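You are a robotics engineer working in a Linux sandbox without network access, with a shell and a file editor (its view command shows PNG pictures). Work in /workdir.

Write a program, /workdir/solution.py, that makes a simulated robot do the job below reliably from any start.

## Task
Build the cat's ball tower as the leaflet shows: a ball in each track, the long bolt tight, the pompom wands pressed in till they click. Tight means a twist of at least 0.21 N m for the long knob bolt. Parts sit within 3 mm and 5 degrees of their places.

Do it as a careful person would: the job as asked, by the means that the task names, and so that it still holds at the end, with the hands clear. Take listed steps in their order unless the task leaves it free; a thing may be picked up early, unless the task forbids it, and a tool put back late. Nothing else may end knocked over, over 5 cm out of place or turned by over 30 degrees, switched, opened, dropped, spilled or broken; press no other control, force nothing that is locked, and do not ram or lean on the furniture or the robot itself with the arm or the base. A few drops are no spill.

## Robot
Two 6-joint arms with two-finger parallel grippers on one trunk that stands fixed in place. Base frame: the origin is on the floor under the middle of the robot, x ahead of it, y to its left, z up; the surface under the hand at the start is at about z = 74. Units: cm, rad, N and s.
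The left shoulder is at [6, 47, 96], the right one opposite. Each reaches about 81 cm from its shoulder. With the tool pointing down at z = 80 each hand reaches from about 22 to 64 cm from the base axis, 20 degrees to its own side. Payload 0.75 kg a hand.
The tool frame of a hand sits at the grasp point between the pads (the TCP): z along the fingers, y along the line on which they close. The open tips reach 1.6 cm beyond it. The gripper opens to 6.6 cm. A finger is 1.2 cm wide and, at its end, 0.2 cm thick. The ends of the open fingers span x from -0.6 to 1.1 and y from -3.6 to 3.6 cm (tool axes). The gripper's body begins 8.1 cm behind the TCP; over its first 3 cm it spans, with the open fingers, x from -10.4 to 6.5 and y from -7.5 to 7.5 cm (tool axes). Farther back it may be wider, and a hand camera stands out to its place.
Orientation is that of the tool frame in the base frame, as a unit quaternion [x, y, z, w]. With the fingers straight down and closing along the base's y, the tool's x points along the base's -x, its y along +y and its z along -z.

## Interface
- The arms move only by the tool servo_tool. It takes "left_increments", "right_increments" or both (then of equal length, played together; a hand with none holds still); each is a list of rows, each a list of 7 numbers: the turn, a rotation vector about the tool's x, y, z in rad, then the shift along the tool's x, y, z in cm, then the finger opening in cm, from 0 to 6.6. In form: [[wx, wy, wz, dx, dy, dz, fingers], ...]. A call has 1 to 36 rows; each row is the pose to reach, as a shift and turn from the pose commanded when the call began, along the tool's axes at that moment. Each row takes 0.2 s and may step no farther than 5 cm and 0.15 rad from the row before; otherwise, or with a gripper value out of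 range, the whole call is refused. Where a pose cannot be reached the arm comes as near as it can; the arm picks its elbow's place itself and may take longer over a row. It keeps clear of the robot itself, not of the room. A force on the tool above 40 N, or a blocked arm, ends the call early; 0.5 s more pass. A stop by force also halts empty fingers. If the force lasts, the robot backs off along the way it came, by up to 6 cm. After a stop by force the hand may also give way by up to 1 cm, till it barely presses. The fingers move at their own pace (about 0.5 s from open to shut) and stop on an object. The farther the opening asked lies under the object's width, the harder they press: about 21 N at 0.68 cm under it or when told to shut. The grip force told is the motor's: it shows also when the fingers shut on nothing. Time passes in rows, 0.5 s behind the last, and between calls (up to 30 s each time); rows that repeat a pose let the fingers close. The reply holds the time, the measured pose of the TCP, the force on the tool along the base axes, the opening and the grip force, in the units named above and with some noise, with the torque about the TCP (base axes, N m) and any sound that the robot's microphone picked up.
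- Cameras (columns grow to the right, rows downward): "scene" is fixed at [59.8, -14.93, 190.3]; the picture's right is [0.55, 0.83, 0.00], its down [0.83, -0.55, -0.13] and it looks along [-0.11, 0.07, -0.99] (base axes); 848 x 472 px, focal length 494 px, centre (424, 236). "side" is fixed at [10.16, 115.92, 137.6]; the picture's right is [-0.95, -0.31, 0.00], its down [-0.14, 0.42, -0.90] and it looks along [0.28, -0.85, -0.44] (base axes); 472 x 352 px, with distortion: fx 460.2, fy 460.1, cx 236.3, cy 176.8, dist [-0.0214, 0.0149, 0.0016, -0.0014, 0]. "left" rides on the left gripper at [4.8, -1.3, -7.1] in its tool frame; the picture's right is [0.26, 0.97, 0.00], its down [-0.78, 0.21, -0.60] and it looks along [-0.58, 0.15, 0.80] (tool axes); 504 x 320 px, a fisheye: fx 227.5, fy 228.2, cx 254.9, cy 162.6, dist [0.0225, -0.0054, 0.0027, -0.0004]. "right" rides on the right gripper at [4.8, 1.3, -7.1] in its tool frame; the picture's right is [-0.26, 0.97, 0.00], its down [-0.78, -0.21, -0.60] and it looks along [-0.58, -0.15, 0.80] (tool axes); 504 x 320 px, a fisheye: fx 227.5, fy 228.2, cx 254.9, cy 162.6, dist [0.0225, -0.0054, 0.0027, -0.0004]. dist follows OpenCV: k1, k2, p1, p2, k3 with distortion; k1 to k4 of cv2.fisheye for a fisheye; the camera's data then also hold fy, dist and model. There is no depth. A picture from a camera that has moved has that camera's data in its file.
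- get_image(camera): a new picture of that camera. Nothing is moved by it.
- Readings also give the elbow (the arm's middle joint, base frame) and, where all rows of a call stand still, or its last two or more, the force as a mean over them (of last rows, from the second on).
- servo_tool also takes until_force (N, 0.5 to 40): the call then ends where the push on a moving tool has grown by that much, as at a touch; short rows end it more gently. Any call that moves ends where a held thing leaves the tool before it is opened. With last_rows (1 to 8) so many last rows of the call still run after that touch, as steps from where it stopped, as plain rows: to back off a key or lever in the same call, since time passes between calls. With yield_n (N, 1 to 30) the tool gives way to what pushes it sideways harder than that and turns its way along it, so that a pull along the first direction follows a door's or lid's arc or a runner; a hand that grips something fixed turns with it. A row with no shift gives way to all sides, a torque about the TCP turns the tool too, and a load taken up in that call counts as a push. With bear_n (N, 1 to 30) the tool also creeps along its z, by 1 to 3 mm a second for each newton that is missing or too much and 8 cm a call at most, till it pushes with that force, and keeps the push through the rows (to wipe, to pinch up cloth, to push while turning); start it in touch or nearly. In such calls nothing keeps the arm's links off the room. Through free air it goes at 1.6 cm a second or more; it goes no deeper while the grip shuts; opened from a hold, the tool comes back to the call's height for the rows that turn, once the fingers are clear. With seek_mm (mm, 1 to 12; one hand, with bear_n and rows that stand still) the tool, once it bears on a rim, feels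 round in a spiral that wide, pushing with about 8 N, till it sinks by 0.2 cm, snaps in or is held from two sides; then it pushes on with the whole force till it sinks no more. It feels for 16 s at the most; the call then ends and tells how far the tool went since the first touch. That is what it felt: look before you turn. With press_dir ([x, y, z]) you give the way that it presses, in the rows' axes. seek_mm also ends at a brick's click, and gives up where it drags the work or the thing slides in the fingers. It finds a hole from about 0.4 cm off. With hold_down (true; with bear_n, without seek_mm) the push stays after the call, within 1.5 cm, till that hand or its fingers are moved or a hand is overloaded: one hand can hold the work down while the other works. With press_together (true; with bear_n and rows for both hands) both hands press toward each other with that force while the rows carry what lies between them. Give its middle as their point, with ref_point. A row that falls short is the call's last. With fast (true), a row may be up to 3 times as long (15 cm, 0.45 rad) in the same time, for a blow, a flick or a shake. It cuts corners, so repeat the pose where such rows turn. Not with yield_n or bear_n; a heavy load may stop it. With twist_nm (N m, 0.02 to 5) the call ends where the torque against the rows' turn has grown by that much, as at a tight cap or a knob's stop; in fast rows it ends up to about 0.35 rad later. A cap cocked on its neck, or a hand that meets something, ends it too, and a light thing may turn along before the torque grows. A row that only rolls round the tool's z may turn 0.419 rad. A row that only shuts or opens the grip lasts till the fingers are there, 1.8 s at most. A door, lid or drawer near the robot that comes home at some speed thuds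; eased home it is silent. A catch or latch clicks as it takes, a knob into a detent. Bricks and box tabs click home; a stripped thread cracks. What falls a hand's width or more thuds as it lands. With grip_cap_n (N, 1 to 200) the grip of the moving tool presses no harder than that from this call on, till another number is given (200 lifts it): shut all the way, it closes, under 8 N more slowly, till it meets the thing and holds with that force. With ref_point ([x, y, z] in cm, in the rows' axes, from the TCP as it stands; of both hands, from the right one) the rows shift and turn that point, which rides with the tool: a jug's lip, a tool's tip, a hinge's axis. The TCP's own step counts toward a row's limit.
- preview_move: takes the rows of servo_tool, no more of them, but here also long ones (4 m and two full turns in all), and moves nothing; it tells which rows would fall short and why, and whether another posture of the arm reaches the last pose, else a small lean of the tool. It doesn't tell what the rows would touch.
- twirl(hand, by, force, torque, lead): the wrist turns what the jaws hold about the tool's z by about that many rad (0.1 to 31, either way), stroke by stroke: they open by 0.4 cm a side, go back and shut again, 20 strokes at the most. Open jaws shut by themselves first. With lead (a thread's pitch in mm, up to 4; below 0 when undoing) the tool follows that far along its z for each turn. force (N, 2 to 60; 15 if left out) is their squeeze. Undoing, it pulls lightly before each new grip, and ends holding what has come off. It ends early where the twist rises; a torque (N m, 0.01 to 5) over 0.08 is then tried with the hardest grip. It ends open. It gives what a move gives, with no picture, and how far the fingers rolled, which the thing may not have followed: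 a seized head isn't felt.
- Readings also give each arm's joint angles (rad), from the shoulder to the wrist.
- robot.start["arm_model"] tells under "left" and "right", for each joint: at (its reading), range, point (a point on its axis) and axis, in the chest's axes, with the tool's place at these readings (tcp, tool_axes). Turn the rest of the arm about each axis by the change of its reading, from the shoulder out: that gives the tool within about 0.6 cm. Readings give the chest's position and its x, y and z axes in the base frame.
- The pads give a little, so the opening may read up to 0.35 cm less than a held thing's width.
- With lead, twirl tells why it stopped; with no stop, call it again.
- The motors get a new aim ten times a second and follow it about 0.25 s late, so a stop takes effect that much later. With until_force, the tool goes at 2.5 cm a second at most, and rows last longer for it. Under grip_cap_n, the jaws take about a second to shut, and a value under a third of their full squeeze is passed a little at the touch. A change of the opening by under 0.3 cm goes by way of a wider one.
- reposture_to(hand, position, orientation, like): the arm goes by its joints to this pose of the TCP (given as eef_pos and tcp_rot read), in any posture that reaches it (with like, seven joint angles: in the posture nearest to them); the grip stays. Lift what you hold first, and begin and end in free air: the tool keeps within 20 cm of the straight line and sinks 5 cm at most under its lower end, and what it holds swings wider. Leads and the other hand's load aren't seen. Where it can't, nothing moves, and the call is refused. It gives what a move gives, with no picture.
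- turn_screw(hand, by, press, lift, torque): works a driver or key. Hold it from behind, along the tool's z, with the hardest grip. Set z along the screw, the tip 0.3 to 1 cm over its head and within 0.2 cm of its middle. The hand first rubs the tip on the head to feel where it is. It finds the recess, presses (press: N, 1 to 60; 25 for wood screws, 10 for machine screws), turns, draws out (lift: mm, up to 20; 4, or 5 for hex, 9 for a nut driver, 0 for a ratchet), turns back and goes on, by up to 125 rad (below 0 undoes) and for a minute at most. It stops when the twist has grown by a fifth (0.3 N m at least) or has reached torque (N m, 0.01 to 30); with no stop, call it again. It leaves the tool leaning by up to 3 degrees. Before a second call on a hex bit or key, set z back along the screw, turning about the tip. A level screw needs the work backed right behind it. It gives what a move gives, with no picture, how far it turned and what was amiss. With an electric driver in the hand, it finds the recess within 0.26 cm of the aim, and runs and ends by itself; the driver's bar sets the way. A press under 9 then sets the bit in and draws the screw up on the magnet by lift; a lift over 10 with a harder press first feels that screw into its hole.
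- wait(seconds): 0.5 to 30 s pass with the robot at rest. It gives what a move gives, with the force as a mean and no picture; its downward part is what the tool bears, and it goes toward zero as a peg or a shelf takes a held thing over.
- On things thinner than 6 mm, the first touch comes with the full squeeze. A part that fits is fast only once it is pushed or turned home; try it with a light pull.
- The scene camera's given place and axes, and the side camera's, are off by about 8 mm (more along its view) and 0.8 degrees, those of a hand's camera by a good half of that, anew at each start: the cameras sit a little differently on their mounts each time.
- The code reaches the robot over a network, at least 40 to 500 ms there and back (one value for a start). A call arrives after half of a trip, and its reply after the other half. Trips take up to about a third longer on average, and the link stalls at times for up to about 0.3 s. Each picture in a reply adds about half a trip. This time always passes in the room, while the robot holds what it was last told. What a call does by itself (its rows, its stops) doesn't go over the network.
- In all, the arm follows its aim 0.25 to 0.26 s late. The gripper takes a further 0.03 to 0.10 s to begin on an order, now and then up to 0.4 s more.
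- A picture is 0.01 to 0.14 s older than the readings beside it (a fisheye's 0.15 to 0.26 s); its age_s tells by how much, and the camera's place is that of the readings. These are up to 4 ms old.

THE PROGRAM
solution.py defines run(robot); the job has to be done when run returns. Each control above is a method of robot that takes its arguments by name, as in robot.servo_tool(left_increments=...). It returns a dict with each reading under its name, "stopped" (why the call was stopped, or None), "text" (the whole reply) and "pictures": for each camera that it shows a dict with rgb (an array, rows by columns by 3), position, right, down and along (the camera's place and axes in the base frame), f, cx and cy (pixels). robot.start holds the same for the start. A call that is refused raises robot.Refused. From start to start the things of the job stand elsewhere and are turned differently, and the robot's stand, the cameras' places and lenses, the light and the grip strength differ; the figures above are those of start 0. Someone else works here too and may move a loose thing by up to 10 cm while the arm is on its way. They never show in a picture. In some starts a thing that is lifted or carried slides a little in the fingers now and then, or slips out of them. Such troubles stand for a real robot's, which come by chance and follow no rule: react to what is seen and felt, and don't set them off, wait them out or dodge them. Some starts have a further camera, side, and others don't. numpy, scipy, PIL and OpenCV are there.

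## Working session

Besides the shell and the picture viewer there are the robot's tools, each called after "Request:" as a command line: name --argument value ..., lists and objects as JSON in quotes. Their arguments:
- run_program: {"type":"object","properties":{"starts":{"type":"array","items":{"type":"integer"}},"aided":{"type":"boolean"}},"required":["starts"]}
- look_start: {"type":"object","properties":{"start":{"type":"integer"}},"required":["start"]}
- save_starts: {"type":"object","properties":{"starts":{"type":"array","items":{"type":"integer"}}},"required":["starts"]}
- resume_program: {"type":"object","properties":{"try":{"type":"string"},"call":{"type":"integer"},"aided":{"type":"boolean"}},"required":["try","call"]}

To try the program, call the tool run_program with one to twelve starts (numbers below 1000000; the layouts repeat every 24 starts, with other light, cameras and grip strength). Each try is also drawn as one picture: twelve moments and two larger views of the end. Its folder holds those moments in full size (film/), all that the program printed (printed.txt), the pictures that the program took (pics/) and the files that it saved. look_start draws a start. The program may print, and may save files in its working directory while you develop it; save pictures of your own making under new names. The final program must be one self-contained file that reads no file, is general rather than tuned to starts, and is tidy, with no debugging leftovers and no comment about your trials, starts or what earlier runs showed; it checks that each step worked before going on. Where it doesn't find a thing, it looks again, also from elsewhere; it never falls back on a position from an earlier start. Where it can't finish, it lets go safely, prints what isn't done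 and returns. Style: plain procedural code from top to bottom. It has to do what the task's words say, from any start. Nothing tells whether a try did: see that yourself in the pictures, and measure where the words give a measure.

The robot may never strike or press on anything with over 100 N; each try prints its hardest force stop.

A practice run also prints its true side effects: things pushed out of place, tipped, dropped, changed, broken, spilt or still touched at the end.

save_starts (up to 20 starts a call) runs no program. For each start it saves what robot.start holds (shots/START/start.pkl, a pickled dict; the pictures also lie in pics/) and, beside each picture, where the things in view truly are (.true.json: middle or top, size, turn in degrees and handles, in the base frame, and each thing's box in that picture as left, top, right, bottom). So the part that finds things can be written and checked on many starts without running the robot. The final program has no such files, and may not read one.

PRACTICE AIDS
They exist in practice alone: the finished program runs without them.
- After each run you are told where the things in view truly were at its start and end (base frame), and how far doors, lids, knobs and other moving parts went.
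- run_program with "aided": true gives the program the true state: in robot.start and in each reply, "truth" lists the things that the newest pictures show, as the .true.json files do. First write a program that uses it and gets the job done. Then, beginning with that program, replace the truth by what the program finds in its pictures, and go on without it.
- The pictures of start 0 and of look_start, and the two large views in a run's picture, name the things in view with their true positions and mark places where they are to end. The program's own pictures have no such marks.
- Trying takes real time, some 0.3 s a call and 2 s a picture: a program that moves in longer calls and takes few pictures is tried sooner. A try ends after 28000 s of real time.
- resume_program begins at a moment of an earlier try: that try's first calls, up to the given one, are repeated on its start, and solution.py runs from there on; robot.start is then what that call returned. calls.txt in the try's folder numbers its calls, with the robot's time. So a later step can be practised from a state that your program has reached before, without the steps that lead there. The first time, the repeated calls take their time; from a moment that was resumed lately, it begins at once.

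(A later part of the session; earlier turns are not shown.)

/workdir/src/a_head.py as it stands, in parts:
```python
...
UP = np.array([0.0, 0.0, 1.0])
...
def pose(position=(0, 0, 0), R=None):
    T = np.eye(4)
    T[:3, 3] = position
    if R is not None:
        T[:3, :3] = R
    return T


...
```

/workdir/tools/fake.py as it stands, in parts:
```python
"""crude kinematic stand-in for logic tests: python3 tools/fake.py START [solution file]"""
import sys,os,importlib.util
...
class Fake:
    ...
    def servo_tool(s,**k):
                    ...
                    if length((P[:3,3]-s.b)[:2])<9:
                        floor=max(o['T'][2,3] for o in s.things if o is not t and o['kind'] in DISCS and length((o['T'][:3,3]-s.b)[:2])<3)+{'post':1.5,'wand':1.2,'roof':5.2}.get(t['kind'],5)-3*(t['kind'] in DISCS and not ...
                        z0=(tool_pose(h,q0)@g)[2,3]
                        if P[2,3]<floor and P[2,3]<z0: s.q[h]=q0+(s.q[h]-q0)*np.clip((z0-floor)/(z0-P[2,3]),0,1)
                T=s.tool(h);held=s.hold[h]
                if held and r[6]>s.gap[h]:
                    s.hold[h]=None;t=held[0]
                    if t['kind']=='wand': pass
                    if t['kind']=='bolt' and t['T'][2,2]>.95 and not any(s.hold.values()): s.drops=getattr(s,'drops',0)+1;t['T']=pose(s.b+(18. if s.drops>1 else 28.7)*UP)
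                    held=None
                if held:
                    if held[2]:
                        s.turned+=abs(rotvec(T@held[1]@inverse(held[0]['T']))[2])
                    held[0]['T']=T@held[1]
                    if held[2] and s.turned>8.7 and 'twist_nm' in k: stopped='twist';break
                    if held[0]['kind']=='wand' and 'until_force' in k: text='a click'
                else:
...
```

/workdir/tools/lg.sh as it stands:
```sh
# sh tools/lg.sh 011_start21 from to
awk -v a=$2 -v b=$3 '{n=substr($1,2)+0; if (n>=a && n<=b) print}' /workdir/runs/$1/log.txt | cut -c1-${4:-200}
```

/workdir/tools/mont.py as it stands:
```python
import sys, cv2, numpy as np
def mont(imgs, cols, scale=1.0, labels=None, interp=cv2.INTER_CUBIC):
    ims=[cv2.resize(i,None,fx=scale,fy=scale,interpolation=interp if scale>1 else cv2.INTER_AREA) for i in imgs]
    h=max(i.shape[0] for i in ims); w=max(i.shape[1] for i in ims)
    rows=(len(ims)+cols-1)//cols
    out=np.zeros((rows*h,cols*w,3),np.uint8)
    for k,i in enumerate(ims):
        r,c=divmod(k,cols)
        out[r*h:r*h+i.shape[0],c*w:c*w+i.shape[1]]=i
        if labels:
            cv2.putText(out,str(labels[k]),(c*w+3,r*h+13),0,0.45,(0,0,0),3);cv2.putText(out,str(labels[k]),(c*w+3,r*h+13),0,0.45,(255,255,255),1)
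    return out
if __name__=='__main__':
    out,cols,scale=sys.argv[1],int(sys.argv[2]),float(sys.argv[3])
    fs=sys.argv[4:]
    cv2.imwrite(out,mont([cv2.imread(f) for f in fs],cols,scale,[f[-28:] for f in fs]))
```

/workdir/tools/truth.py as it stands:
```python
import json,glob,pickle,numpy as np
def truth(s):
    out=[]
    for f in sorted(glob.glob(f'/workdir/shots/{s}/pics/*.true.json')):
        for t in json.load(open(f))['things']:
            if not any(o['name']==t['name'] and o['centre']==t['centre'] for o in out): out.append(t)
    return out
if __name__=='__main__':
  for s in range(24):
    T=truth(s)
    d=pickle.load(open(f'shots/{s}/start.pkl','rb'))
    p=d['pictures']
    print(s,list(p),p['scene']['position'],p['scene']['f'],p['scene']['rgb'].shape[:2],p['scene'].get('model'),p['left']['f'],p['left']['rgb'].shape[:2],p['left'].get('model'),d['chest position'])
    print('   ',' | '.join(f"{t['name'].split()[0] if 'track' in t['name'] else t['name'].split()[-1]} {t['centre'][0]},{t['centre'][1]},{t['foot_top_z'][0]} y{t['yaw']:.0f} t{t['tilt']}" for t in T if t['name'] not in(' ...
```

```bash
cd /workdir && cat src/e_plan.py src/f_map.py
```

```text
# ---------------------------------------------------------------- keeping clear of things
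# A thing is a dict of kind, pose T and state: loose, held, built, fixed, or doubtful for a holder of unknown height.

WORLD = {"things": [], "shift": np.zeros(3), "failures": [], "free places": [], "brought": False, "idle twists": []}
DICE = np.random.default_rng(0)
BRUSH = -0.4
# Boxes (least and greatest corner) that the arms stay out of: the robot's own bench, and what adjoins the table's ends.
BENCH = np.array([(-30, -70, 0), (18.5, 70, 86)])
TABLE_ENDS = np.array([[(-200, -200, 0), (200, -69, 250)], [(-10, 60, 0), (200, 200, 89)]])


def things(state, kind=None):
    return [thing for thing in WORLD["things"] if thing["state"] == state and kind in (None, thing["kind"])]


def solids(kind):
    """A thing as hollow cylinders: inner radius, outer radius, bottom, top."""
    if kind in HUB:
        radius, bottom, top = SHAPES[kind][0]
        return [(-9, HUB[kind], bottom, top), (-9, radius, bottom, -GROOVE), (radius - RIM, radius, bottom, top)]
    return [(-9, *cylinder) for cylinder in SHAPES[kind]]


def distance_to(kind, T, spheres):
    local = apply(inverse(T), spheres[..., :3])
    r, z = np.hypot(local[..., 0], local[..., 1]), local[..., 2]
    least = np.inf
    for inner, outer, bottom, top in solids(kind):
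        across, along = np.maximum(inner - r, r - outer), np.maximum(bottom - z, z - top)
        gap = np.hypot(np.maximum(across, 0), np.maximum(along, 0)) + np.minimum(np.maximum(across, along), 0)
        least = np.minimum(least, (gap - spheres[..., 3]).min(-1))
    return least


def between(a, b):
    """The least gap between each set of spheres in a and the spheres b."""
    gaps = cdist(a[..., :3].reshape(-1, 3), b[:, :3]) - b[:, 3]
    return (gaps.min(1).reshape(a.shape[:-1]) - a[..., 3]).min(-1)


def from_fingers(tools, points, narrowest, widest):
    """How far points stay from the fingers of each tool, at all openings between two."""
    x, y, z = np.moveaxis((points - tools[:, None, :3, 3]) @ tools[:, :3, :3], -1, 0)
    x0, x1, y0, y1 = (np.interp(-z, -FINGER[:, 0], column) for column in FINGER.T[1:])
    return np.max([x0 - x, x - x1, narrowest / 2 + y0 - abs(y), abs(y) - widest / 2 - y1, z - FINGER[0, 0], -8 - z], 0).min(1)


def part_spheres(kind):
    if kind in DISCS:
        radius, bottom, _ = SHAPES[kind][0]
        centres = np.vstack([circle(bottom / 2 * UP, r, int(3 * r), "", 0)[0] for r in (radius - 1, radius - 4.5)])
        return np.c_[centres, np.full(len(centres), 1.1)]
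    if kind == "ball":
        return np.array([[0, 0, 0, BALL]])
    return np.array([(0, 0, z, radius) for radius, bottom, top in SHAPES[kind]
                     for z in np.linspace(bottom + radius, top - radius, 2 + int(top - bottom))])


def underside(kind, T):
    """The point under a part's middle, level with its lowest point."""
    spheres = placed(T, part_spheres(kind))
    return np.array([*spheres[:, :2].mean(0), (spheres[:, 2] - spheres[:, 3]).min()])


def room_for(hand, tools, gap, skip=None, load=None, partner=False):
    """How far the arm stays from the table, the things and the other arm, for each of these tool poses."""
    body = hand_spheres(gap)
    body[:, 3] += 0.7 * (body[:, 3] > 0)
    if load is not None:
        body = np.vstack([body, placed(load["grip"], part_spheres(load["kind"]))])
    spheres = np.concatenate([placed(tools, body), link_spheres(hand, tools)], -2)
    solid = spheres[0, :, 3] > 0
    room = (spheres[..., 2] - spheres[..., 3] - np.where(solid, BOARD, TABLE - 2)).min(-1)
    for least, greatest in [BENCH, *WORLD.get("table ends", [])]:
        outside = length(spheres[..., :3] - np.clip(spheres[..., :3], least, greatest))
        room = np.minimum(room, (outside - spheres[..., 3]).min(-1) - 1)
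    low, high = spheres[..., :3].min((0, 1)), spheres[..., :3].max((0, 1))
    for thing in WORLD["things"]:
        centre, size = thing["T"][:3, 3], np.abs(SHAPES[thing["kind"]]).max()
        if thing is not skip and thing["state"] != "held" and length(centre - np.clip(centre, low, high)) < size + 7:
            gap = distance_to(thing["kind"], thing["T"], spheres)
            room = np.minimum(room, np.maximum(gap - 0.3, 0.2 + 0.03 * gap) if thing["state"] == "doubtful" else gap)
    far = ARMS[other(hand)]
    others = [placed(far["tool"], PALM), link_spheres(other(hand), far["tool"])]
    if not partner:
        others.append(placed(far["tool"], hand_spheres(far["gap"])[::4] + [0, 0, 0, 1]))
        if far["load"]:
            others.append(placed(far["tool"] @ far["load"]["grip"], part_spheres(far["load"]["kind"])))
    return np.minimum(room, between(spheres[:, solid | (np.arange(len(solid)) % 4 == 0)], np.vstack(others)) - 1)


def effort(hand, tools, gap, backs=(), rises=(), **options):
    """A cost for each tool pose, with the ways drawn back and raised from it; infinite where the arm cannot go."""
    flat = tools.reshape(-1, 4, 4)
    stations = np.array([flat] + [drawn_back(flat, back) for back in backs] + [pose(rise * UP) @ flat for rise in rises])
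    cost = strain(hand, stations).max(0)
    room = np.full(len(flat), 3.0)
    for poses in stations:
        alive = np.isfinite(cost) & (room > BRUSH)
        if alive.any():
            room[alive] = np.minimum(room[alive], room_for(hand, poses[alive], gap, **options))
    cost += np.where(room > BRUSH, 1.2 / np.maximum(room, 0.2) - 0.4 + 30 * np.maximum(0.2 - room, 0), np.inf)
    return (cost + 0.15 * (joints(hand, flat)[:, [3, 5]] ** 2).sum(1)).reshape(tools.shape[:-2])


def route(hand, start, goal):
    """By how much the way between two poses lacks room, and its joint path.

    It goes over the lowest height that keeps clear, and if need be swings round where the arm is folded most.
    """
    arm, best = ARMS[hand], (np.inf, None)
    even = np.linspace(0, 1, 30)[:, None]
    outward = length(goal[:2, 3] - arm["shoulder"][:2]) > length(start[:2, 3] - arm["shoulder"][:2])
    folded = np.clip(1.5 * even - 0.5 * ((np.arange(6) > 0) == outward), 0, 1)
    for height, shares in product((0, 84, 89, 94, 100, 106, 112, 119), (even, folded)):
        up, down = (joints(hand, line(T, raised(T, max(height - T[2, 3], 0)), 10)) for T in (start, goal))
        path = np.vstack([up, up[-1] + shares * (down[-1] - up[-1]), down[::-1]])
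        path = np.clip(ndimage.uniform_filter1d(np.pad(path, ((2, 2), (0, 0)), "edge"), 5, 0, mode="nearest"), LOWEST, HIGHEST)
        path[:, 2] = np.maximum(path[:, 2], min(0.65, path[0, 2], path[-1, 2]))
        tools = np.array([tool_pose(hand, q) for q in path])
        room = room_for(hand, tools, max(arm["gap"], arm["opening"]), load=arm["load"])
        ends = [room[k] + 0.25 * length(length((tools - tools[k]) * [5, 5, 5, 1])) - 0.4 for k in (0, -1)]
        lack = (np.minimum(np.min(ends, 0), 3.0) - room).max()
        if lack < best[0] - 0.1:
            best = (lack, path)
        if lack <= 0:
            break
    if best[0] > 0: note("route", hand, height, best[0])  # dev
    return best


def home(hand):
    """The arm folded back over the robot's own bench; with a part in it the hand stays over the table, beside the tower."""
    side, shoulder = 1 if hand == "right" else -1, ARMS[hand]["shoulder"]
    if not ARMS[hand]["load"]:
        return pose(shoulder + [-3, 23 * side, 10], aim(97 * DEG * side))
    point = np.array([*WORLD["middle"][:2], 99]) - [7, 30 * side, 0]
    return pose(point, aim(bearing(point - shoulder), (55 if ARMS[hand]["load"]["kind"] == "bolt" else 15) * DEG))


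def travel(robot, hand, goal):
    """A move through free air, by way of the arm's home if the direct way is too tight."""
    arm = ARMS[hand]
    lack, path = route(hand, arm["tool"], goal)
    if lack > 1:
        lacks, legs = zip(route(hand, arm["tool"], home(hand)), route(hand, home(hand), goal))
        if max(lacks) < lack - 0.5:
            path = np.vstack(legs)
    follow(robot, hand, paced(hand, path, 3.2 if arm["load"] else 4.4))


def park(robot, hand):
    if length((ARMS[hand]["tool"] - home(hand))[:3, 3]) > 3:
        travel(robot, hand, home(hand))


def empty_first():
    return sorted(HANDS, key=lambda hand: ARMS[hand]["load"] is not None)


# ---------------------------------------------------------------- ways to hold a part

HEADINGS = np.arange(36) * 10 * DEG
TURNS = np.array([pose(R=rot_z(heading)) for heading in HEADINGS])
FLIP = pose(R=rot_x(np.pi))
HAND_OVER, PUT_DOWN = 5.0, 20.0
BOLT_RELEASE = 0.4


def styles(kind):
    """Ways to hold a part: upside down or not, the pinched point, the lean in degrees, a cost to fit it so, and any roll."""
    if kind in HUB:
        return [(0, (0, side * (SHAPES[kind][0][0] - RIM / 2), -0.85), lean, (lean / 22) ** 2)
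                for side in (-1, 1) for lean in (-12, 0, 12, 22, 32, 40)]
    if kind == "roof":
        return [(0, (0, 0, 0.8), lean, (lean / 30) ** 2) for lean in (0, 10, 20, 28, 35, 42)]
    if kind == "ball":
        return ([(flip, (0, 0, 0), lean, 0) for flip in (0, 1) for lean in (0, 15, 28, 38, 46, 53, 60)]
                + [(0, -short * aim(0, lean * DEG)[:, 2], lean, 2, roll)
                   for short in (0, 0.3, 0.6, 1.7) for lean in (44, 49, 53, 57) for roll in (-150, -130, -45, -25, 0, 25, 45, 130, 150)])
    if kind == "bolt":
        return ([(0, (0.1, 0, -14.3), lean, ((lean - 55) / 8) ** 2) for lean in (53, 58, 64)]
                + [(0, (np.sign(lean) * (0.6 - 0.035 * down), 0, -down), lean, np.inf)
                   for down in (8.0, 6.0, 10.0, 4.5, 12.0, 3.0, 14.0) for lean in (60, 75, 90, 105, 118, -65, -90, -115)])
    across = (60, 75, 90, 105, 120, -60, -75, -90, -105, -120)
    if kind == "wand":
        return ([(0, (0, 0, 0.55), lean, ((lean - 33) / 10) ** 2) for lean in (30, 38, 46, 52)]
                + [(0, (0, 0, -0.9), lean, np.inf) for lean in (108, 120, 135, 150, -108, -120, -135, -150)]
                + [(0, (0, 0, 0.7), lean, np.inf) for lean in across])
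    return ([(flip, (0, 0, up), lean, ((lean - 32) / 13) ** 2 + 3 * (up - 0.8))
             for flip in (0, 1) for up in (0.8, 1.1) for lean in (12, 23, 31, 38, 45)]
            + [(flip, (0, 0, 1.05), lean, np.inf) for flip in (0, 1) for lean in across])


def grasps(kind):
    """Tool poses in the part's frame, by style and heading."""
    return np.array([(FLIP if flip else np.eye(4)) @ TURNS @ pinching(point, aim(0, lean * DEG) @ rot_z(sum(roll) * DEG))
                     for flip, point, lean, _, *roll in styles(kind)])


def placings(kind, place, grip):
    """All poses in the tower's frame in which a part is in its place."""
    if kind == "ball":
        turns = np.array([pose(R=aim(heading, lean * DEG) @ grip[:3, :3]) for heading in HEADINGS[::2] for lean in (10, 25, 40)])
        return np.vstack([pose(turn[:3, :3] @ place[:3, 3]) @ turns for turn in TURNS[::3]])
    return place @ (TURNS[::12] if kind in DISCS else TURNS)


def placing_effort(hand, kind, poses, grasp):
    tools = WORLD["tower"] @ poses @ grasp
    if kind == "bolt":
        lowest = BOLT_RELEASE - apply(grasp, PINCH)[2]
        return effort(hand, pose(lowest * UP) @ tools, 1.5, backs=(4,), rises=(4, 7))
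    cost = effort(hand, tools, WIDTHS[kind] + 0.9, backs=(3,), rises=(5,))
    return cost + 8 * (1 + tools[..., 2, 2]) if kind == "ball" else cost


def fitting_costs(kind, place):
    """For each hand and grasp, the cost of fitting the part with it."""
    table, costs = grasps(kind), {}
    for hand in HANDS:
        costs[hand], known = np.full(table.shape[:2], np.inf), {}
        for k, (_, point, lean, cost, *_) in enumerate(styles(kind)):
            if kind in DISCS:
                costs[hand][k] = cost + np.tile(placing_effort(hand, kind, place, table[k]).reshape(3, 12).min(0), 3)
            elif np.isfinite(cost):
                key = kind == "ball" or (point, lean)
                if key not in known:
                    # The part may come to sit a little steeper in the fingers than planned, which costs reach.
                    planned, steeper = (pinching(point, aim(0, (lean - less) * DEG)) for less in (0, 5))
                    planned, steeper = (placing_effort(hand, kind, placings(kind, place, inverse(grasp)), grasp).min()
                                        for grasp in (planned, steeper))
                    known[key] = planned + 6 * np.isinf(steeper)
                costs[hand][k] = cost + known[key]
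    return costs


def cost_to_go(kind, costs, hand):
    """The cost of getting a part fitted from each grasp: at once, by the other hand, handed back, or put down first."""
    passed, returned = HAND_OVER + costs[other(hand)].min(), 2 * HAND_OVER + costs[hand].min()
    if kind == "wand":
        # Two hands share a wand's foot only with one high and one low on it, and it is fitted from high.
        low = np.array([[style[1][2] < 0] for style in styles(kind)])
        passed, returned = np.where(low, passed, np.inf), np.where(low, np.inf, returned)
    return np.minimum(costs[hand], np.minimum(np.minimum(passed, returned), PUT_DOWN + min(map(np.min, costs.values()))))


def best_grasp(hand, thing, costs, chance, near=None):
    """The cheapest way for this hand to take a loose thing: its cost and the tool's pose in the thing's frame."""
    kind = thing["kind"]
    table = grasps(kind)
    tools = thing["T"] @ table
    dig = underside(kind, thing["T"])[2] - placed(tools, hand_spheres(WIDTHS[kind] + 0.8))[..., 2].min(-1)
    usable = (tools[..., 2, 2] < (-0.4 if kind == "ball" else -0.45)) & (np.abs(tools[..., 2, 1]) < 0.66) & (dig < 0.3)
    cost = np.full(usable.shape, np.inf)
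    if usable.any():
        cost[usable] = effort(hand, tools[usable], WIDTHS[kind] + 1.0, backs=(2, 5, 9), rises=(5,), skip=thing)
    cost += cost_to_go(kind, costs, hand) + 5 * (1 + tools[..., 2, 2]) + 4 * np.abs(tools[..., 2, 1]) + 6 * np.maximum(dig, 0)
    cost += chance * DICE.random(cost.shape)
    if kind == "ball":
        cost += 30 * length(table[..., :3, :3] @ PINCH + table[..., :3, 3]) ** 2
    if near is not None:
        cost += np.minimum(3 * np.abs(tools - near)[..., :3, :3].max((-1, -2)), 1)
    best = np.unravel_index(cost.argmin(), cost.shape)
    return cost[best], table[best]


def plan_meeting(giver, costs):
    """Where one hand holds a part out over the table, and the grasp with which the other takes it; or None."""
    taker, thing = other(giver), ARMS[giver]["load"]
    kind, grip = thing["kind"], thing["grip"]
    table, cost = grasps(kind).reshape(-1, 4, 4), cost_to_go(kind, costs, taker).ravel()
    cost[cost >= PUT_DOWN + min(map(np.min, costs.values()))] = np.inf
    holder = placed(inverse(grip), hand_spheres(ARMS[giver]["gap"]))
    openings = WIDTHS[kind], WIDTHS[kind] + 2.2
    apart = np.min([between(placed(table, hand_spheres(opening)), holder) for opening in openings]
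                   + [from_fingers(table, holder[:, :3], *openings)], 0)
    cost = np.where(apart > 0.3, cost + 3.5 / np.clip(apart, 0.3, 3), np.inf)
    keep = np.isfinite(cost) & (cost < cost.min() + 5)
    table, cost = table[keep], cost[keep]

    count, tower = 1500, WORLD["tower"][:3, 3]
    near = tower[0] - (8 if kind in DISCS else 15)
    points = DICE.uniform([near, max(tower[1] + 14, -12), 83], [near + 14, 24, 99], (count, 3))
    if kind in DISCS:
        parts = np.array([pose(point, rot_z(DICE.uniform(0, 2 * np.pi))) for point in points])
    else:
        turns = DICE.uniform([-50, 20, -170], [50, 115, 170], (count, 3)) * DEG
        parts = np.array([pinching(point, aim(bearing(point - ARMS[giver]["shoulder"]) + a, b) @ rot_z(c)) @ grip
                          for point, (a, b, c) in zip(points, turns)])
    giving = effort(giver, parts @ inverse(grip), WIDTHS[kind] + 1.5, backs=(5,), load=thing, partner=True)
    giving += 0.12 * (points[:, 2] - 83)
    chosen = np.argsort(giving)[:300]
    tools = parts[chosen, None] @ table
    total = giving[chosen, None] + cost
    total = total + strain(taker, drawn_back(tools, -2.5)) / 2 + 4 * np.maximum(tools[..., 2, :3] @ [-0.3, 0, 0.95] + 0.35, 0)
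    rough = total + strain(taker, tools) + 0.15 * (joints(taker, tools)[..., [3, 5]] ** 2).sum(-1)
    rows, columns = np.unravel_index(np.argsort(rough, None)[:500], rough.shape)
    if not len(rows):
        return None
    total = total[rows, columns] + effort(taker, tools[rows, columns], WIDTHS[kind] + 2.5, backs=(5, 10), partner=True)
    if not np.isfinite(total.min()):
        return None
    best = total.argmin()
    note("meeting", total[best], parts[chosen[rows[best]]][:3, 3])  # dev
    return parts[chosen[rows[best]]] @ inverse(grip), table[columns[best]]


# ---------------------------------------------------------------- the map of the table

CONVINCING = {"base": 0.5, "wide": 0.45, "narrow": 0.6, "roof": 0.6, "ball": 0.68, "wand": 0.68, "bolt": 0.55, "post": 0.72}


def part_model(kind):
    return lambda eye: outline(kind, eye, range(3))


def tower_outline(eye):
    """The edges in sight of all that is built, in the base's frame."""
    built = [thing for thing in things("built") if thing["kind"] != "ball"]
    discs = [thing for thing in built if thing["kind"] in DISCS]
    edges = []
    for thing in built:
        kind, place = thing["kind"], thing["place"]
        if kind == "bolt" or kind == "post" and place[2, 3] < discs[-1]["place"][2, 3]:
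            continue
        own = outline(kind, apply(inverse(place), eye), range(3))
        for points, tangents, outward, name, reach in own[:1] if kind in DISCS and thing is not discs[-1] else own:
            edge = apply(place, points), tangents @ place[:3, :3].T, outward @ place[:3, :3].T, name, reach
            edges.append((edge, thing))
    points = np.vstack([edge[0] for edge, _ in edges])
    hidden = np.zeros(len(points), bool)
    for thing in built:
        foreign = np.concatenate([np.full(len(edge[0]), owner is not thing) for edge, owner in edges])
        inward = inverse(thing["place"])
        for radius, bottom, top in SHAPES[thing["kind"]]:
            hidden |= foreign & pierces(apply(inward, eye), apply(inward, points), (radius + 0.08, bottom, top), 1.0)
    parts = np.split(hidden, np.cumsum([len(edge[0]) for edge, _ in edges])[:-1])
    return [only(edge, ~part) for (edge, _), part in zip(edges, parts)]


def move_tower(T):
    WORLD["tower"] = pose([*T[:2, 3], TABLE - SHAPES["base"][0][1]], rot_z(bearing(T[:3, 0])))
    for thing in things("built"):
        thing["T"] = WORLD["tower"] @ thing["place"]


def add_to_tower(kind, place):
    WORLD["things"].append({"kind": kind, "state": "built", "place": place, "T": WORLD["tower"] @ place})


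def shift_map(shift):
    """A close look corrects the whole map, and in part the scene camera's place."""
    shift = np.array([*shift[:2], 0.0])
    WORLD["shift"] = np.clip(WORLD["shift"] + 0.5 * shift, -3.5, 3.5)
    WORLD["tower"], WORLD["table ends"] = shifted(WORLD["tower"], shift), WORLD["table ends"] + shift
    for thing in WORLD["things"]:
        thing["T"] = shifted(thing["T"], shift)


def turn_tower(cam, T):
    """Turns the tower's pose about its axis onto the holes and pegs in the picture."""
    def model(eye):
        return [edge for edge in tower_outline(eye) if edge[3] in ("dark", "white", "pink")]

    turns = [T @ pose(R=rot_z(angle * DEG)) for angle in range(-60, 61, 4)]
    scores = np.ravel([match(cam, turned, model, np.zeros((1, 3)), 0.25) + np.zeros(1) for turned in turns])
    return turns[scores.argmax()] if scores.max() > scores[15] + 0.15 else T


def see_tower(hand, cam, before=(), still=False):
    """Finds the tower in a hand's picture, near where that hand saw it last, and sets the hand level by it.

    Before it stand parts (kind, pose, margin in pixels). For a hand that has kept still, the tower can only have slid.
    """
    arm, view = ARMS[hand], dict(cam, free=cam["free"].copy())
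    for part in before:
        cover_part(view, *part)
    guess = arm["tower"]
    spread = [0.3, 0.3, 0.002, 1e-4, 1e-4, DEG] if still else [2, 2, 2, DEG, DEG, 4 * DEG]
    T, quality = fit(view, guess, tower_outline, spread)
    if quality < 0.7:
        rough = search(view, guess, tower_outline, 3.5, 0.5, (0.0,) if still else (-0.8, 0.0, 0.8))
        T, quality = best_of((T, quality), fit(view, rough, tower_outline, spread, reaches=(14, 10, 6, 4, 2)))
    if not still:
        T, quality = best_of((T, quality), fit(view, turn_tower(view, T), tower_outline, spread, reaches=(5, 3, 2)))
    keep_fit(cam, "tower", T, quality, guess)  # dev
    if quality < 0.4:
        raise Trouble("the tower is not where it was")
    if not still or length(step_to(guess, T) * [1, 1, 0, 0, 0, 3]) > 0.12:
        arm["tower"] = level_hand(hand, cam, T)


def scene_view(robot, name="scene"):
    cam = camera(listen(robot.get_image(camera=name))["pictures"][name])
    if name == "scene":
        cam["T"] = shifted(cam["T"], WORLD["shift"])
    for hand in HANDS:
        cover_arm(cam, hand, 1.0)
    keep_look(cam, name)  # dev
    return cam


def top_disc():
    return [thing for thing in things("built") if thing["kind"] in DISCS][-1]


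def before_disc(cam, point, among):
    eye = cam["T"][:3, 3]
    return any(pierces(apply(inverse(disc["T"]), eye), apply(inverse(disc["T"]), [point]), SHAPES[disc["kind"]][0])[0]
               for disc in among if disc["kind"] in DISCS)


def over_tower(cam, point):
    return before_disc(cam, point, things("built"))


def has_pompom(cam, T):
    """Tells a wand's foot from a post."""
    return sample(cue(cam, "pink"), project(cam, apply(T, np.outer([-1, 1], POMPOM_HEIGHT * UP)))).max() > 0.7


def loose_in(cam, kind, area):
    """Loose things of a kind in a picture, on the table or left on top of the tower, the likeliest first."""
    top = top_disc()
    found = [pair for pair in spot(cam, kind, area) if not over_tower(cam, pair[1][:3, 3])]
    if kind != "ball":
        reach = 4 if kind in DISCS else SHAPES[top["kind"]][0][0]
        ground = top["T"][2, 3] + (3.5 if kind in DISCS else -GROOVE / 2)
        found += [(score - 0.06, T) for score, T in spot(cam, kind, around(top["T"][:3, 3], reach), ground)
                  if over_tower(cam, T[:3, 3])]
    found = [{"kind": kind, "state": "loose", "T": T, "score": score - 0.25 * (kind == "post" and has_pompom(cam, T))}
             for score, T in found]
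    return sorted(found, key=lambda thing: 0.08 * failures_at(thing) - thing["score"])


def failures_at(thing):
    return sum(kind == thing["kind"] and length((place - thing["T"][:3, 3])[:2]) < 2 for kind, place in WORLD["failures"])


def holders_in(cam, area):
    """The bolt's tall holder in the scene camera's picture or, till it is known, all bores that may be its top."""
    top = BOARD - SHAPES["tube"][0][1]
    if "tube pixel" in WORLD:
        return [{"kind": "tube", "state": "fixed", "T": pose(at_height(cam, WORLD["tube pixel"], top))}]
    return [{"kind": "tube", "state": "doubtful", "T": pose(point)} for point in spot_bores(cam, area, top)
            if not before_disc(cam, point, WORLD["things"])]


def survey(robot):
    """With both arms out of the way, maps the tower and all loose parts anew."""
    for hand in empty_first():
        park(robot, hand)
    cam = scene_view(robot)
    for span, step in ((2.5, 0.4), (14, 0.7)):
        rough = search(cam, WORLD["tower"], tower_outline, span, step)
        T, quality = fit(cam, rough, tower_outline, [2, 2, 0.3, 0.01, 0.01, 0.1], reaches=(4, 3, 2))
        if quality > 0.6:
            move_tower(T)
            break
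    keep_fit(cam, "tower", T, quality)  # dev
    WORLD["things"] = things("built") + things("fixed", "mast")
    WORLD["view"] = cam
    middle = WORLD["middle"] + WORLD["shift"]
    WORLD["table ends"] = TABLE_ENDS + middle * [1, 1, 0]
    WORLD["area"] = area = np.array([middle[0] - 26, middle[0] + 19, middle[1] - 64, middle[1] + 58])
    foot = spot_leaflet(cam, middle)
    if foot is not None:
        WORLD["things"].append({"kind": "leaflet", "state": "fixed", "T": pose(foot, rot_y(-75 * DEG)) @ pose([8, 0, 0])})
    for thing in things("built"):
        if thing["kind"] not in DISCS + ("ball",):
            cover_part(cam, thing["kind"], thing["T"], 1)
    for kind, count in COUNTS.items():
        wanted = count - len(things("built", kind))
        for k, thing in enumerate(loose_in(cam, kind, area)[:wanted + 2] if wanted else []):
            if k < wanted and thing["score"] > CONVINCING[kind]:
                WORLD["things"].append(thing)
                keep_fit(cam, kind, thing["T"], thing["score"], quiet=True)  # dev
                if kind not in DISCS:
                    cover_part(cam, kind, thing["T"], 0)
            elif kind == "post" and thing["score"] > 0.66 and thing["T"][2, 2] > 0.9 and not on_tower(thing["T"]):
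                WORLD["things"].append(dict(thing, state="doubtful"))
    WORLD["things"] += holders_in(cam, area)
    note("survey", {k: [int(100 * t["score"]) for t in things("loose", k)] for k in COUNTS}, len(things("doubtful")))  # dev


def look_down(robot, hand, point, distance, lean=5):
    """A picture of a place from above, or None where this hand cannot take one."""
    toward = bearing(point - ARMS[hand]["shoulder"])
    ways = np.array([(turn, each, more) for turn in (0, -30, 30) for each in (5, 15, 25, 35, 45) for more in (0, 6, 12, 18)])
    tools = np.array([drawn_back(pinching(point, aim(toward + turn * DEG, each * DEG)), distance + more)
                      for turn, each, more in ways])
    cost = effort(hand, tools, 6.6) + ((ways[:, 1] - lean) / 30) ** 2 + ways[:, 2] / 3
    if not np.isfinite(cost.min()):
        return None
    park(robot, other(hand))
    ARMS[hand].update(opening=6.6, tower=WORLD["tower"])
    travel(robot, hand, tools[cost.argmin()])
    return look(robot, hand)


def nearest_hand(point):
    return min(HANDS, key=lambda hand: length(point - ARMS[hand]["shoulder"]))


def other_views(robot, area):
    """Pictures of the table from elsewhere: the side camera's if there is one, then the hands' all over it."""
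    if "side" in robot.start["pictures"]:
        yield scene_view(robot, "side"), area
    for y in np.arange(area[2] + 14, area[3] - 8, 18):
        for x in (area[0] + 9, area[1] - 17):
            point = np.array([x, y, GROUND])
            cam = look_down(robot, nearest_hand(point), point, 20)
            if cam is not None:
                yield cam, np.clip(around(point, 18), area[[0, 0, 2, 2]], area[[1, 1, 3, 3]])


def hunt(robot, kind):
    """Looks from elsewhere for a part that the scene camera does not show clearly."""
    for thing in loose_in(WORLD["view"], kind, WORLD["area"])[:1]:
        if thing["score"] > 0.45 and not failures_at(thing):
            WORLD["things"].append(thing)
            return
    for cam, area in other_views(robot, WORLD["area"]):
        for thing in things("built") + things("loose"):
            if thing["kind"] not in DISCS:
                cover_part(cam, thing["kind"], thing["T"], 8)
        for thing in loose_in(cam, kind, area)[:1]:
            if thing["score"] > CONVINCING[kind] - 0.1 and failures_at(thing) < 2:
                WORLD["things"].append(thing)
                return
    raise Trouble(f"no {kind} is to be seen")


def find_holder(robot):
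    """Tells the bolt's tall holder, which the hands must keep clear of, from the low ones that look alike from above."""
    shifts, model = grid(2.5, 0.1), part_model("tube")
    for thing in sorted(things("doubtful", "tube"), key=lambda bore: bore["T"][0, 3] < WORLD["tower"][0, 3])[:6]:
        point = thing["T"][:3, 3]
        cam = look_down(robot, nearest_hand(point), point, 9, 20)
        if cam is not None:
            rough = shifted(thing["T"], shifts[agreement(cam, thing["T"], model, shifts).argmax()])
            T, quality = fit(cam, rough, model, [1, 1, 0.5, DEG, DEG, 0.1], reaches=(4, 3, 2))
            keep_fit(cam, "tube", T, quality, thing["T"])  # dev
            if quality > 0.52:
                WORLD["tube pixel"] = project(WORLD["view"], point)
                return


def find_base(robot):
    """Starts the map with the base, which each hand then measures from close by."""
    for hand in HANDS:
        park(robot, hand)
    area = np.array([25.0, 80.0, -60.0, 50.0])
    score, T = spot(scene_view(robot), "base", area, TABLE)[0]
    views = other_views(robot, area)
    while score < CONVINCING["base"]:
        cam, part = next(views, (None, None))
        if cam is None:
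            raise Trouble("no base is to be seen")
        score, T = spot(cam, "base", part, TABLE)[0]
    WORLD.update(things=[], middle=T[:3, 3] - WORLD["shift"])
    move_tower(T)
    add_to_tower("base", np.eye(4))
    survey(robot)
    near = nearest_hand(T[:3, 3])
    for hand in (other(near), near):
        cam = look_down(robot, hand, WORLD["tower"][:3, 3] - 8 * (hand != near) * unit(T[:3, 3] - ARMS[hand]["shoulder"]), 11)
        T, quality = fit_disc(cam, WORLD["tower"], "base", 6) if cam else (None, 0)
        keep_fit(cam, "base", T, quality, WORLD["tower"])  # dev
        if quality > 0.5:
            T = level_hand(hand, cam, T)
        elif hand == near:
            raise Trouble("the base's holes are not to be seen")
    shift_map(T[:3, 3] - WORLD["tower"][:3, 3])
    move_tower(T)
```

```bash
cd /workdir && sleep 200; cat /tmp/f1.txt; grep -a -E "TROUBLE|STATE|stroke" /tmp/fake/1/log.txt | cut -c1-200 | tail -50
```

```text
Not done, as the bolt's knob is not to be seen. Still to be fitted: 3 x wand.
16 10
1 sim 981s pics 183 calls 444 cpu 141s
[13 32s] STATE 0
[45 77s] STATE 1
[79 123s] STATE 2
[111 168s] STATE 3
[131 203s] STATE 4
[166 252s] STATE 5
[199 303s] STATE 6
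[231 347s] STATE 7
[264 393s] STATE 8
[284 427s] STATE 9
[319 476s] STATE 10
[353 529s] STATE 11
[388 579s] STATE 12
[423 630s] STATE 13
[443 665s] STATE 14
[480 720s] STATE 15
[505 767s] TROUBLE the bolt does not come to sit well in a hand 
[572 863s] TROUBLE the bolt does not sit in its place 
[577 873s] strokes 13.71 45.0 50.0
[587 890s] STATE tighten
[589 894s] strokes 10.18 40.0 70.0
[591 899s] TROUBLE the bolt's knob is not to be seen 
[594 905s] strokes 10.17 40.0 70.0
[596 910s] TROUBLE the bolt's knob is not to be seen 
[599 916s] strokes 10.17 40.0 70.0
[601 921s] TROUBLE the bolt's knob is not to be seen 
[604 927s] strokes 10.17 40.0 70.0
[606 932s] TROUBLE the bolt's knob is not to be seen 
[609 938s] strokes 10.17 40.0 70.0
[611 943s] TROUBLE the bolt's knob is not to be seen 
[614 949s] strokes 10.17 40.0 70.0
[616 954s] TROUBLE the bolt's knob is not to be seen 
[619 960s] strokes 10.17 40.0 70.0
[621 965s] TROUBLE the bolt's knob is not to be seen 
[624 971s] strokes 10.17 40.0 70.0
[626 976s] TROUBLE the bolt's knob is not to be seen 
[627 981s] STATE end
```

```bash
cd /workdir && cat tools/show.py tools/dev.py; grep -a -n -A14 "STATE tighten" /tmp/fake/1/log.txt | cut -c1-220; grep -a -B16 "STATE tighten" /tmp/fake/1/log.txt | cut -c1-220
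```

```text
"""python3 tools/show.py cols scale run:n,n,n [run:n ...]  -> v/a.png with the fits drawn (scale<0: no overlay); crop with run:n@x,y,w,h"""
from dev import *
cols,sc=int(sys.argv[1]),float(sys.argv[2]);ims=[]
def set_built(b):
    WORLD['things']=[];WORLD['tower']=np.eye(4)
    for k,p in b: add_to_tower(k,p)
for a in sys.argv[3:]:
    r,ns=a.split(':');ns,*crop=ns.split('@');L=looks(r);F=unpickle(rundir(r)+'/fits.pkl')
    for n in eval('['+ns+']'):
        cam=recam(L[n]);items=[]
        for m,kind,T,q,prior,built in F:
            if m==n and T is not None and sc>0:
                if kind=='tower': set_built(built);items.append((T,tower_outline))
                else: items.append((T,part_model(kind)))
        s=abs(sc);im=draw(cam,items,s,mask=False)
        if crop: x,y,w,h=[int(v*s) for v in eval(crop[0])];im=np.ascontiguousarray(im[y:y+h,x:x+w])
        if not crop and L[n]['hand'] not in HANDS and any(L[k]['hand'] in HANDS for k in eval('['+ns+']')): im=cv2.resize(im,(int(504*s),int(320*s)),interpolation=cv2.INTER_AREA)
        cv2.putText(im,f'{r}:{n}',(3,im.shape[0]-6),0,.45,(255,255,255),1);ims.append(im)
cv2.imwrite('/workdir/v/a.png',mont(ims,cols))
import sys; sys.path.insert(0,'/workdir/tools')
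import pickle,glob,os,json,time
for f in sorted(glob.glob('/workdir/src/[a-w]_*.py')): exec(compile(open(f).read(),f,'exec'))
from mont import mont
np.set_printoptions(precision=2,suppress=True,linewidth=200)
def draw(cam,items,s=1.0,mask=True,text=None):
    im=np.clip(cam['rgb'][...,::-1],0,255).astype(np.uint8).copy()
    if mask:
        e=cv2.morphologyEx((cam['free']>.5).astype(np.uint8),cv2.MORPH_GRADIENT,np.ones((2,2),np.uint8))>0; im[e]=(255,80,0)
    im=cv2.resize(im,None,fx=s,fy=s,interpolation=cv2.INTER_CUBIC)
    for T,model in items:
        for e in edges_for(cam,T,model):
            for u in project(cam,apply(T,e[0])):
                if np.abs(u).max()<3000: cv2.circle(im,tuple(np.round((u+.5)*s-.5).astype(int)),int(s>1.9),(255,0,255) if e[3] in('white','teal','bright') else (0,255,0),-1)
    if text: cv2.putText(im,text,(3,im.shape[0]-6),0,.45,(255,255,255),1)
    return im
def unpickle(f):
    out=[]
    if not os.path.exists(f): return out
    with open(f,'rb') as F:
        while True:
            try: out.append(pickle.load(F))
            except Exception: return out
def rundir(r): return r if os.path.isdir(r) else sorted(glob.glob('/workdir/runs/'+r.replace('_','_start')))[0]
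def recam(d):
    raw=cv2.imdecode(d['png'],1);cam=dict(d,raw=raw,rgb=cv2.GaussianBlur(raw[...,::-1].astype(np.float32),(0,0),.6),cues={})
    cam['free']=np.ones(raw.shape[:2],np.float32)
    if 'tool' in d: cover_fingers(cam,d['tool'],d['gap'])
    return cam
def looks(r): return {d['n']:d for d in unpickle(rundir(r)+'/looks.pkl')}
ARMS['left']['shoulder']=np.array([6.01,46.99,96.01]);ARMS['right']['shoulder']=np.array([6.01,-47.01,96.01])
def note(*a,**k): pass
keep_fit=keep_look=note_part=note
def set_built(b):
    WORLD['things']=[];WORLD['tower']=np.eye(4)
    for k,p in b: add_to_tower(k,p)
def frames(r):
    """per look: (n, look dict, list of fits, log text after it)"""
    import re
    L=looks(r);F=unpickle(rundir(r)+'/fits.pkl');parts=re.split(r'\] look (\d+) ',open(rundir(r)+'/log.txt').read());txt=dict(zip(map(int,parts[1::2]),parts[2::2]))
    return [(n,L[n],[f[1:] for f in F if f[0]==n],txt.get(n,'')) for n in L]
def load_state(r,tag=None):
    S=unpickle(rundir(r)+'/states.pkl');s=S[0] if tag is None else [s for s in S if s[2]==tag][0]
    for h in HANDS: ARMS[h].update(s[3][h])
    WORLD.update(s[4]);WORLD['things']=[t for t in WORLD['things'] if t['kind'] in SHAPES];return s
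815:[587 890s] STATE tighten
816-[589 894s] look 168 scene
817-[589 894s]   fit tower q 0.92 [52.97 -0.89 77.47] axis [ 0.05 -0.01  1.  ] 
818-[589 894s] survey {'base': [], 'wide': [], 'narrow': [], 'roof': [], 'ball': [], 'wand': [93, 93, 90], 'bolt': [], 'post': []} 0
819-[589 894s] strokes 10.18 40.0 70.0
820-[591 899s] look 169 right
821-[591 899s]   fit tower q 0.96 [53.7  -1.51 77.14] axis [0.01 0.   1.  ] [ 0.73 -0.61  0.34 -0.18  0.41 -0.11]
822-[591 899s]   tilt right [-0.51 -4.69 -0.03]
823-[591 899s]   fit knob q 0.17 [53.36 -1.3  95.01] axis [-0. -0.  1.] [-0.5   0.14  0.45  0.    0.    0.  ]
824-[591 899s] TROUBLE the bolt's knob is not to be seen 
825-[594 905s] look 170 scene
826-[594 905s]   fit tower q 0.93 [52.97 -0.89 77.47] axis [ 0.05 -0.01  1.  ] 
827-[594 905s] survey {'base': [], 'wide': [], 'narrow': [], 'roof': [], 'ball': [], 'wand': [93, 93, 90], 'bolt': [], 'post': []} 0
828-[594 905s] strokes 10.17 40.0 70.0
829-[596 910s] look 171 right
[575 869s]   fit tower q 0.89 [52.97 -0.9  77.48] axis [ 0.05 -0.01  1.  ] 
[575 869s] survey {'base': [], 'wide': [], 'narrow': [], 'roof': [], 'ball': [], 'wand': [93, 93, 90], 'bolt': [], 'post': []} 0
[577 873s] look 165 right
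[577 873s]   fit tower q 0.94 [54.08 -1.56 77.69] axis [-0.  0.  1.] [ 1.11 -0.66  0.89 -0.1  -0.03 -0.49]
[577 873s]   tilt right [-0.64 -4.4  -0.02]
[577 873s]   fit knob q 0.95 [ 53.16  -0.41 106.1 ] axis [-0. -0.  1.] [-0.9  1.1 11.   0.   0.   0. ]
[577 873s] stuck [-0.9  1.1 11. ]
[577 873s] strokes 13.71 45.0 50.0
[579 878s] trim [-0. -0.  0.  0. -0.  0.]
[580 878s] look 166 right
[580 878s]   fit knob q 0.86 [ 52.47  -1.32 105.65] axis [-0.06  0.01  1.  ] [-0.7  -0.91 -0.45 -0.33 -3.53 -0.22]
[581 881s] trim [-0.   -0.    0.02  0.01 -0.02  0.  ]
[587 890s] look 167 right
[587 890s]   fit tower q 0.92 [54.11 -1.49 77.68] axis [-0. -0.  1.] [ 1.14 -0.6   0.88  0.06 -0.12 -0.75]
[587 890s]   tilt right [-0.7  -4.27 -0.02]
[587 890s]   fit knob q 1.03 [53.55 -1.02 95.1 ] axis [-0. -0.  1.] [-0.5   0.5   0.05  0.    0.    0.  ]
[587 890s] STATE tighten
```

```bash
cd /workdir && python3 tools/show.py 2 1 /tmp/fake/1:167,169
```

```text
(no output)
```

View /workdir/v/a.png

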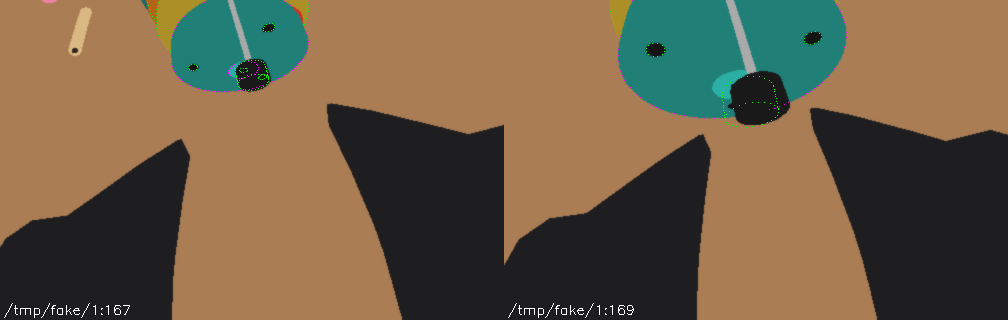

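```bash
cd /workdir && python3 - <<'E'
s=open('tools/fake.py').read()
s=s.replace("t['T']=pose(s.b+(18. if s.drops>1 else 28.7)*UP)","t['T']=pose([o for o in s.things if o['kind']=='roof'][0]['T'][:3,3]+(2.8 if s.drops>1 else 13.5)*UP)")
open('tools/fake.py','w').write(s)
E
(OMP_NUM_THREADS=1 timeout 560 python3 tools/fake.py 1 > /tmp/f1.txt 2>&1 &) ; sh tools/lg.sh 015_start52 636 672 170
```

```text
[636 1023s] trim [ 0.01 -0.02  0.04  0.41 -0.11  0.08]
[637 1030s] view [ 7.4  22.51 33.1 ]
[638 1030s] look 178 left
[638 1030s]   fit tower q 0.86 [ 46.98 -27.4   78.04] axis [-0.01  0.04  1.  ] [ 0.3  -1.47  1.24 -2.41 -0.6  -0.14]
[638 1030s]   tilt left [1.2  0.51 0.01]
[639 1030s] look 179 right
[639 1030s]   fit tower q 0.9 [ 45.03 -26.19  75.08] axis [-0.   -0.01  1.  ] [-0.24  0.48 -0.07  0.43 -0.22 -1.96]
[639 1030s]   tilt right [5.51 2.61 0.01]
[639 1030s]    part bolt foot [ 1.12 -2.68 19.31] axis [0.61 0.29] yaw 51.94 F [ 3.6 -0.3  2.4]
[640 1030s] look 180 left
[640 1030s]   fit tower q 0.84 [ 46.64 -26.13  77.35] axis [0. 0. 1.] [-0.02  0.02 -0.   -0.    0.    0.04]
[640 1030s]   fit bolt q 0.68 [ 46.52 -28.77 112.75] axis [ 0.03 -0.02  1.  ] [-0.02  0.02 -0.32  1.71  0.94 -0.02]
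[640 1030s]   grip [  0.41   0.   -13.97] [-0.83 -0.   -0.56]
[640 1030s]    part bolt foot [ 0.87 -2.06 19.  ] axis [ 1.36 -1.52] yaw 51.92 F [ 3.6 -0.3  2.4]
[642 1036s] trim [-0.   -0.01  0.06  0.09  0.01  0.09]
[643 1036s] look 181 right
[643 1036s]   fit tower q 0.85 [ 45.12 -26.4   75.1 ] axis [-0.01  0.    1.  ] [ 0.19 -0.02  0.04 -0.01 -0.36  0.6 ]
[643 1036s]   tilt right [ 5.52  2.97 -0.01]
[643 1036s]    part bolt foot [-0.07  0.05 17.05] axis [ 0.33 -0.04] yaw 49.17 F [ 3.1 -0.4  3.8]
[644 1036s] look 182 left
[644 1036s]   fit tower q 0.85 [ 46.67 -26.12  77.35] axis [ 0. -0.  1.] [ 0.01  0.03 -0.    0.    0.   -0.05]
[644 1036s]   fit bolt q 0.68 [ 44.54 -25.42 110.15] axis [-0.02  0.06  1.  ] [-0.47  0.94 -0.7  -3.49 -1.74  0.02]
[644 1036s]   grip [  0.55  -0.   -13.33] [-0.87  0.   -0.5 ]
[644 1036s]    part bolt foot [ 0.01 -0.17 16.39] axis [-0.97  3.65] yaw 49.19 F [ 3.1 -0.4  3.8]
[646 1040s] trim [-0.09 -0.09  0.03 -0.08 -0.01  0.13]
[647 1040s] look 183 right
[647 1040s]   fit tower q 0.91 [ 44.9  -26.27  75.04] axis [ 0. -0.  1.] [-0.08  0.13 -0.06  0.19  0.07 -0.21]
[647 1040s]   tilt right [ 5.34  2.9  -0.01]
[647 1040s]    part bolt foot [ 0.16  0.   17.18] axis [-0.1   0.09] yaw 49.96 F [ 2.3 -0.4  2.8]
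[648 1040s] look 184 left
[648 1040s]   fit tower q 0.84 [ 46.67 -26.12  77.35] axis [-0. -0.  1.] [ 0.01  0.02  0.    0.   -0.    0.01]
[648 1040s]   fit bolt q 0.59 [ 45.77 -27.73 111.51] axis [ 0.04 -0.07  1.  ] [ 0.72 -1.44  0.6   4.31  2.23  0.01]
[648 1040s]   grip [  0.13   0.01 -13.97] [-0.82 -0.   -0.57]
[648 1040s]    part bolt foot [ 0.14 -0.02 17.84] axis [ 1.61 -4.47] yaw 49.97 F [ 2.3 -0.4  2.8]
[650 1044s] trim [ 0.   -0.01  0.03  0.12  0.18  0.01]
[651 1044s] look 185 right
[651 1044s]   fit tower q 0.91 [ 45.09 -26.5   75.1 ] axis [-0.  0.  1.] [ 0.16 -0.16  0.07 -0.13 -0.13  0.25]
[651 1044s]   tilt right [ 5.47  3.03 -0.02]
[651 1044s]    part bolt foot [-0.1   0.15 17.05] axis [-0.13  0.  ] yaw 49.66 F [ 2.  -0.4  3.2]
[652 1044s] look 186 left
[652 1044s]   fit tower q 0.87 [ 46.69 -26.13  77.35] axis [-0. -0.  1.] [ 0.02  0.02  0.    0.   -0.    0.08]
[652 1044s]   fit bolt q 0.63 [ 44.61 -25.77 110.36] axis [-0.02  0.03  1.  ] [-0.27  0.55 -0.5  -1.74 -0.88 -0.01]
[652 1044s]   grip [  0.28  -0.   -13.49] [-0.84  0.   -0.54]
[652 1044s]    part bolt foot [-0.07  0.13 16.56] axis [-0.83  1.83] yaw 49.66 F [ 2.  -0.4  3.2]
[656 1049s] lower 1.5/4.6 1.7/2.2 0.5/1.8 0.7/1.9 1.6/-1.1
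[657 1049s] look 187 right
[657 1049s]   fit tower q 0.85 [ 44.88 -26.4   75.14] axis [ 0. -0.  1.] [-0.16  0.05  0.04  0.08  0.11  0.29]
[657 1049s]   tilt right [ 5.39  2.92 -0.01]
[657 1049s]    part bolt foot [-0.06 -0.03 15.96] axis [-0.11  0.97] yaw 49.58 F [-8.6 -0.4 -0.7]
[658 1049s] look 188 left
[658 1049s]   fit tower q 0.86 [ 46.62 -26.17  77.35] axis [-0. -0.  1.] [-0.04 -0.03  0.    0.   -0.   -0.03]
[658 1049s]   fit bolt q 0.65 [ 44.79 -26.16 110.4 ] axis [-0.    0.01  1.  ] [-0.    0.01  0.61  0.3   0.16 -0.  ]
[658 1049s]   grip [  0.36   0.   -14.1 ] [-0.84 -0.   -0.55]
[658 1049s]    part bolt foot [-0.1   0.07 16.56] axis [0.02 0.66] yaw 49.58 F [-8.6 -0.4 -0.7]
[658 1049s]   error [-0.01 -0.04 -0.  ]
[660 1052s] look 189 right
[660 1052s]   fit tower q 0.89 [ 45.04 -26.45  75.05] axis [-0.  0.  1.] [ 0.11 -0.02 -0.09 -0.18 -0.06 -0.46]
[660 1052s]   tilt right [ 5.57  2.99 -0.01]
[660 1052s]    part bolt foot [-0.17  0.07 18.5 ] axis [0.09 0.28] yaw 49.95 F [-1.   0.  -6.2]
[661 1052s] look 190 left
[661 1052s]   fit tower q 0.86 [ 46.66 -26.15  77.35] axis [-0. -0.  1.] [-0.01 -0.01  0.    0.   -0.   -0.05]
[661 1052s]   fit bolt q 0.56 [ 45.59 -27.68 112.25] axis [ 0.04 -0.07  1.  ] [ 0.73 -1.45 -0.01  4.44  2.27 -0.01]
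[661 1052s]   grip [ -0.03   0.01 -14.13] [-0.78 -0.   -0.62]
[661 1052s]    part bolt foot [-0.17  0.08 18.56] axis [ 1.8  -4.43] yaw 49.94 F [-1.   0.  -6.2]
[663 1056s] trim [ 0.    0.1   0.14 -0.08  0.24  0.04]
[664 1056s] look 191 right
[664 1056s]   fit tower q 0.84 [ 45.15 -26.5   75.19] axis [-0.  0.  1.] [ 0.14 -0.13  0.13 -0.04 -0.05 -0.05]
[664 1056s]   tilt right [ 5.61  3.04 -0.01]
[664 1056s]    part bolt foot [-0.13 -0.01 16.88] axis [-0.19 -0.05] yaw 49.92 F [2.4 1.6 3.9]
[665 1056s] look 192 left
[665 1056s]   fit tower q 0.88 [ 46.65 -26.14  77.35] axis [-0. -0.  1.] [-0.02  0.01  0.    0.   -0.    0.08]
[665 1056s]   fit bolt q 0.74 [ 44.27 -25.2  110.3 ] axis [-0.04  0.07  1.  ] [-0.67  1.33 -0.47 -4.23 -2.17 -0.02]
[665 1056s]   grip [  0.32  -0.   -13.74] [-0.83  0.   -0.55]
[665 1056s]    part bolt foot [-0.09 -0.06 16.48] axis [-1.84  4.43] yaw 49.91 F [2.4 1.6 3.9]
[667 1060s] trim [ 0.02 -0.   -0.06 -0.2   0.05 -0.15]
[668 1060s] look 193 right
[668 1060s]   fit tower q 0.89 [ 44.92 -26.36  75.07] axis [ 0. -0.  1.] [-0.2   0.12 -0.12  0.13  0.09  0.07]
[668 1060s]   tilt right [ 5.48  2.95 -0.01]
[668 1060s]    part bolt foot [ 0.13 -0.13 17.33] axis [-0.18 -0.07] yaw 50.03 F [2.5 0.1 3.4]
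[669 1060s] look 194 left
[669 1060s]   fit tower q 0.85 [ 46.68 -26.11  77.35] axis [-0. -0.  1.] [ 0.01  0.04  0.    0.   -0.    0.08]
[669 1060s]   fit bolt q 0.67 [ 45.06 -26.58 111.39] axis [-0.  0.  1.] [ 0.   -0.01  0.3  -0.15 -0.04 -0.  ]
[669 1060s]   grip [  0.27   0.01 -14.04] [-0.83 -0.   -0.55]
[669 1060s]    part bolt foot [ 0.13 -0.2  17.63] axis [-0.18  0.09] yaw 50.03 F [2.5 0.1 3.4]
```

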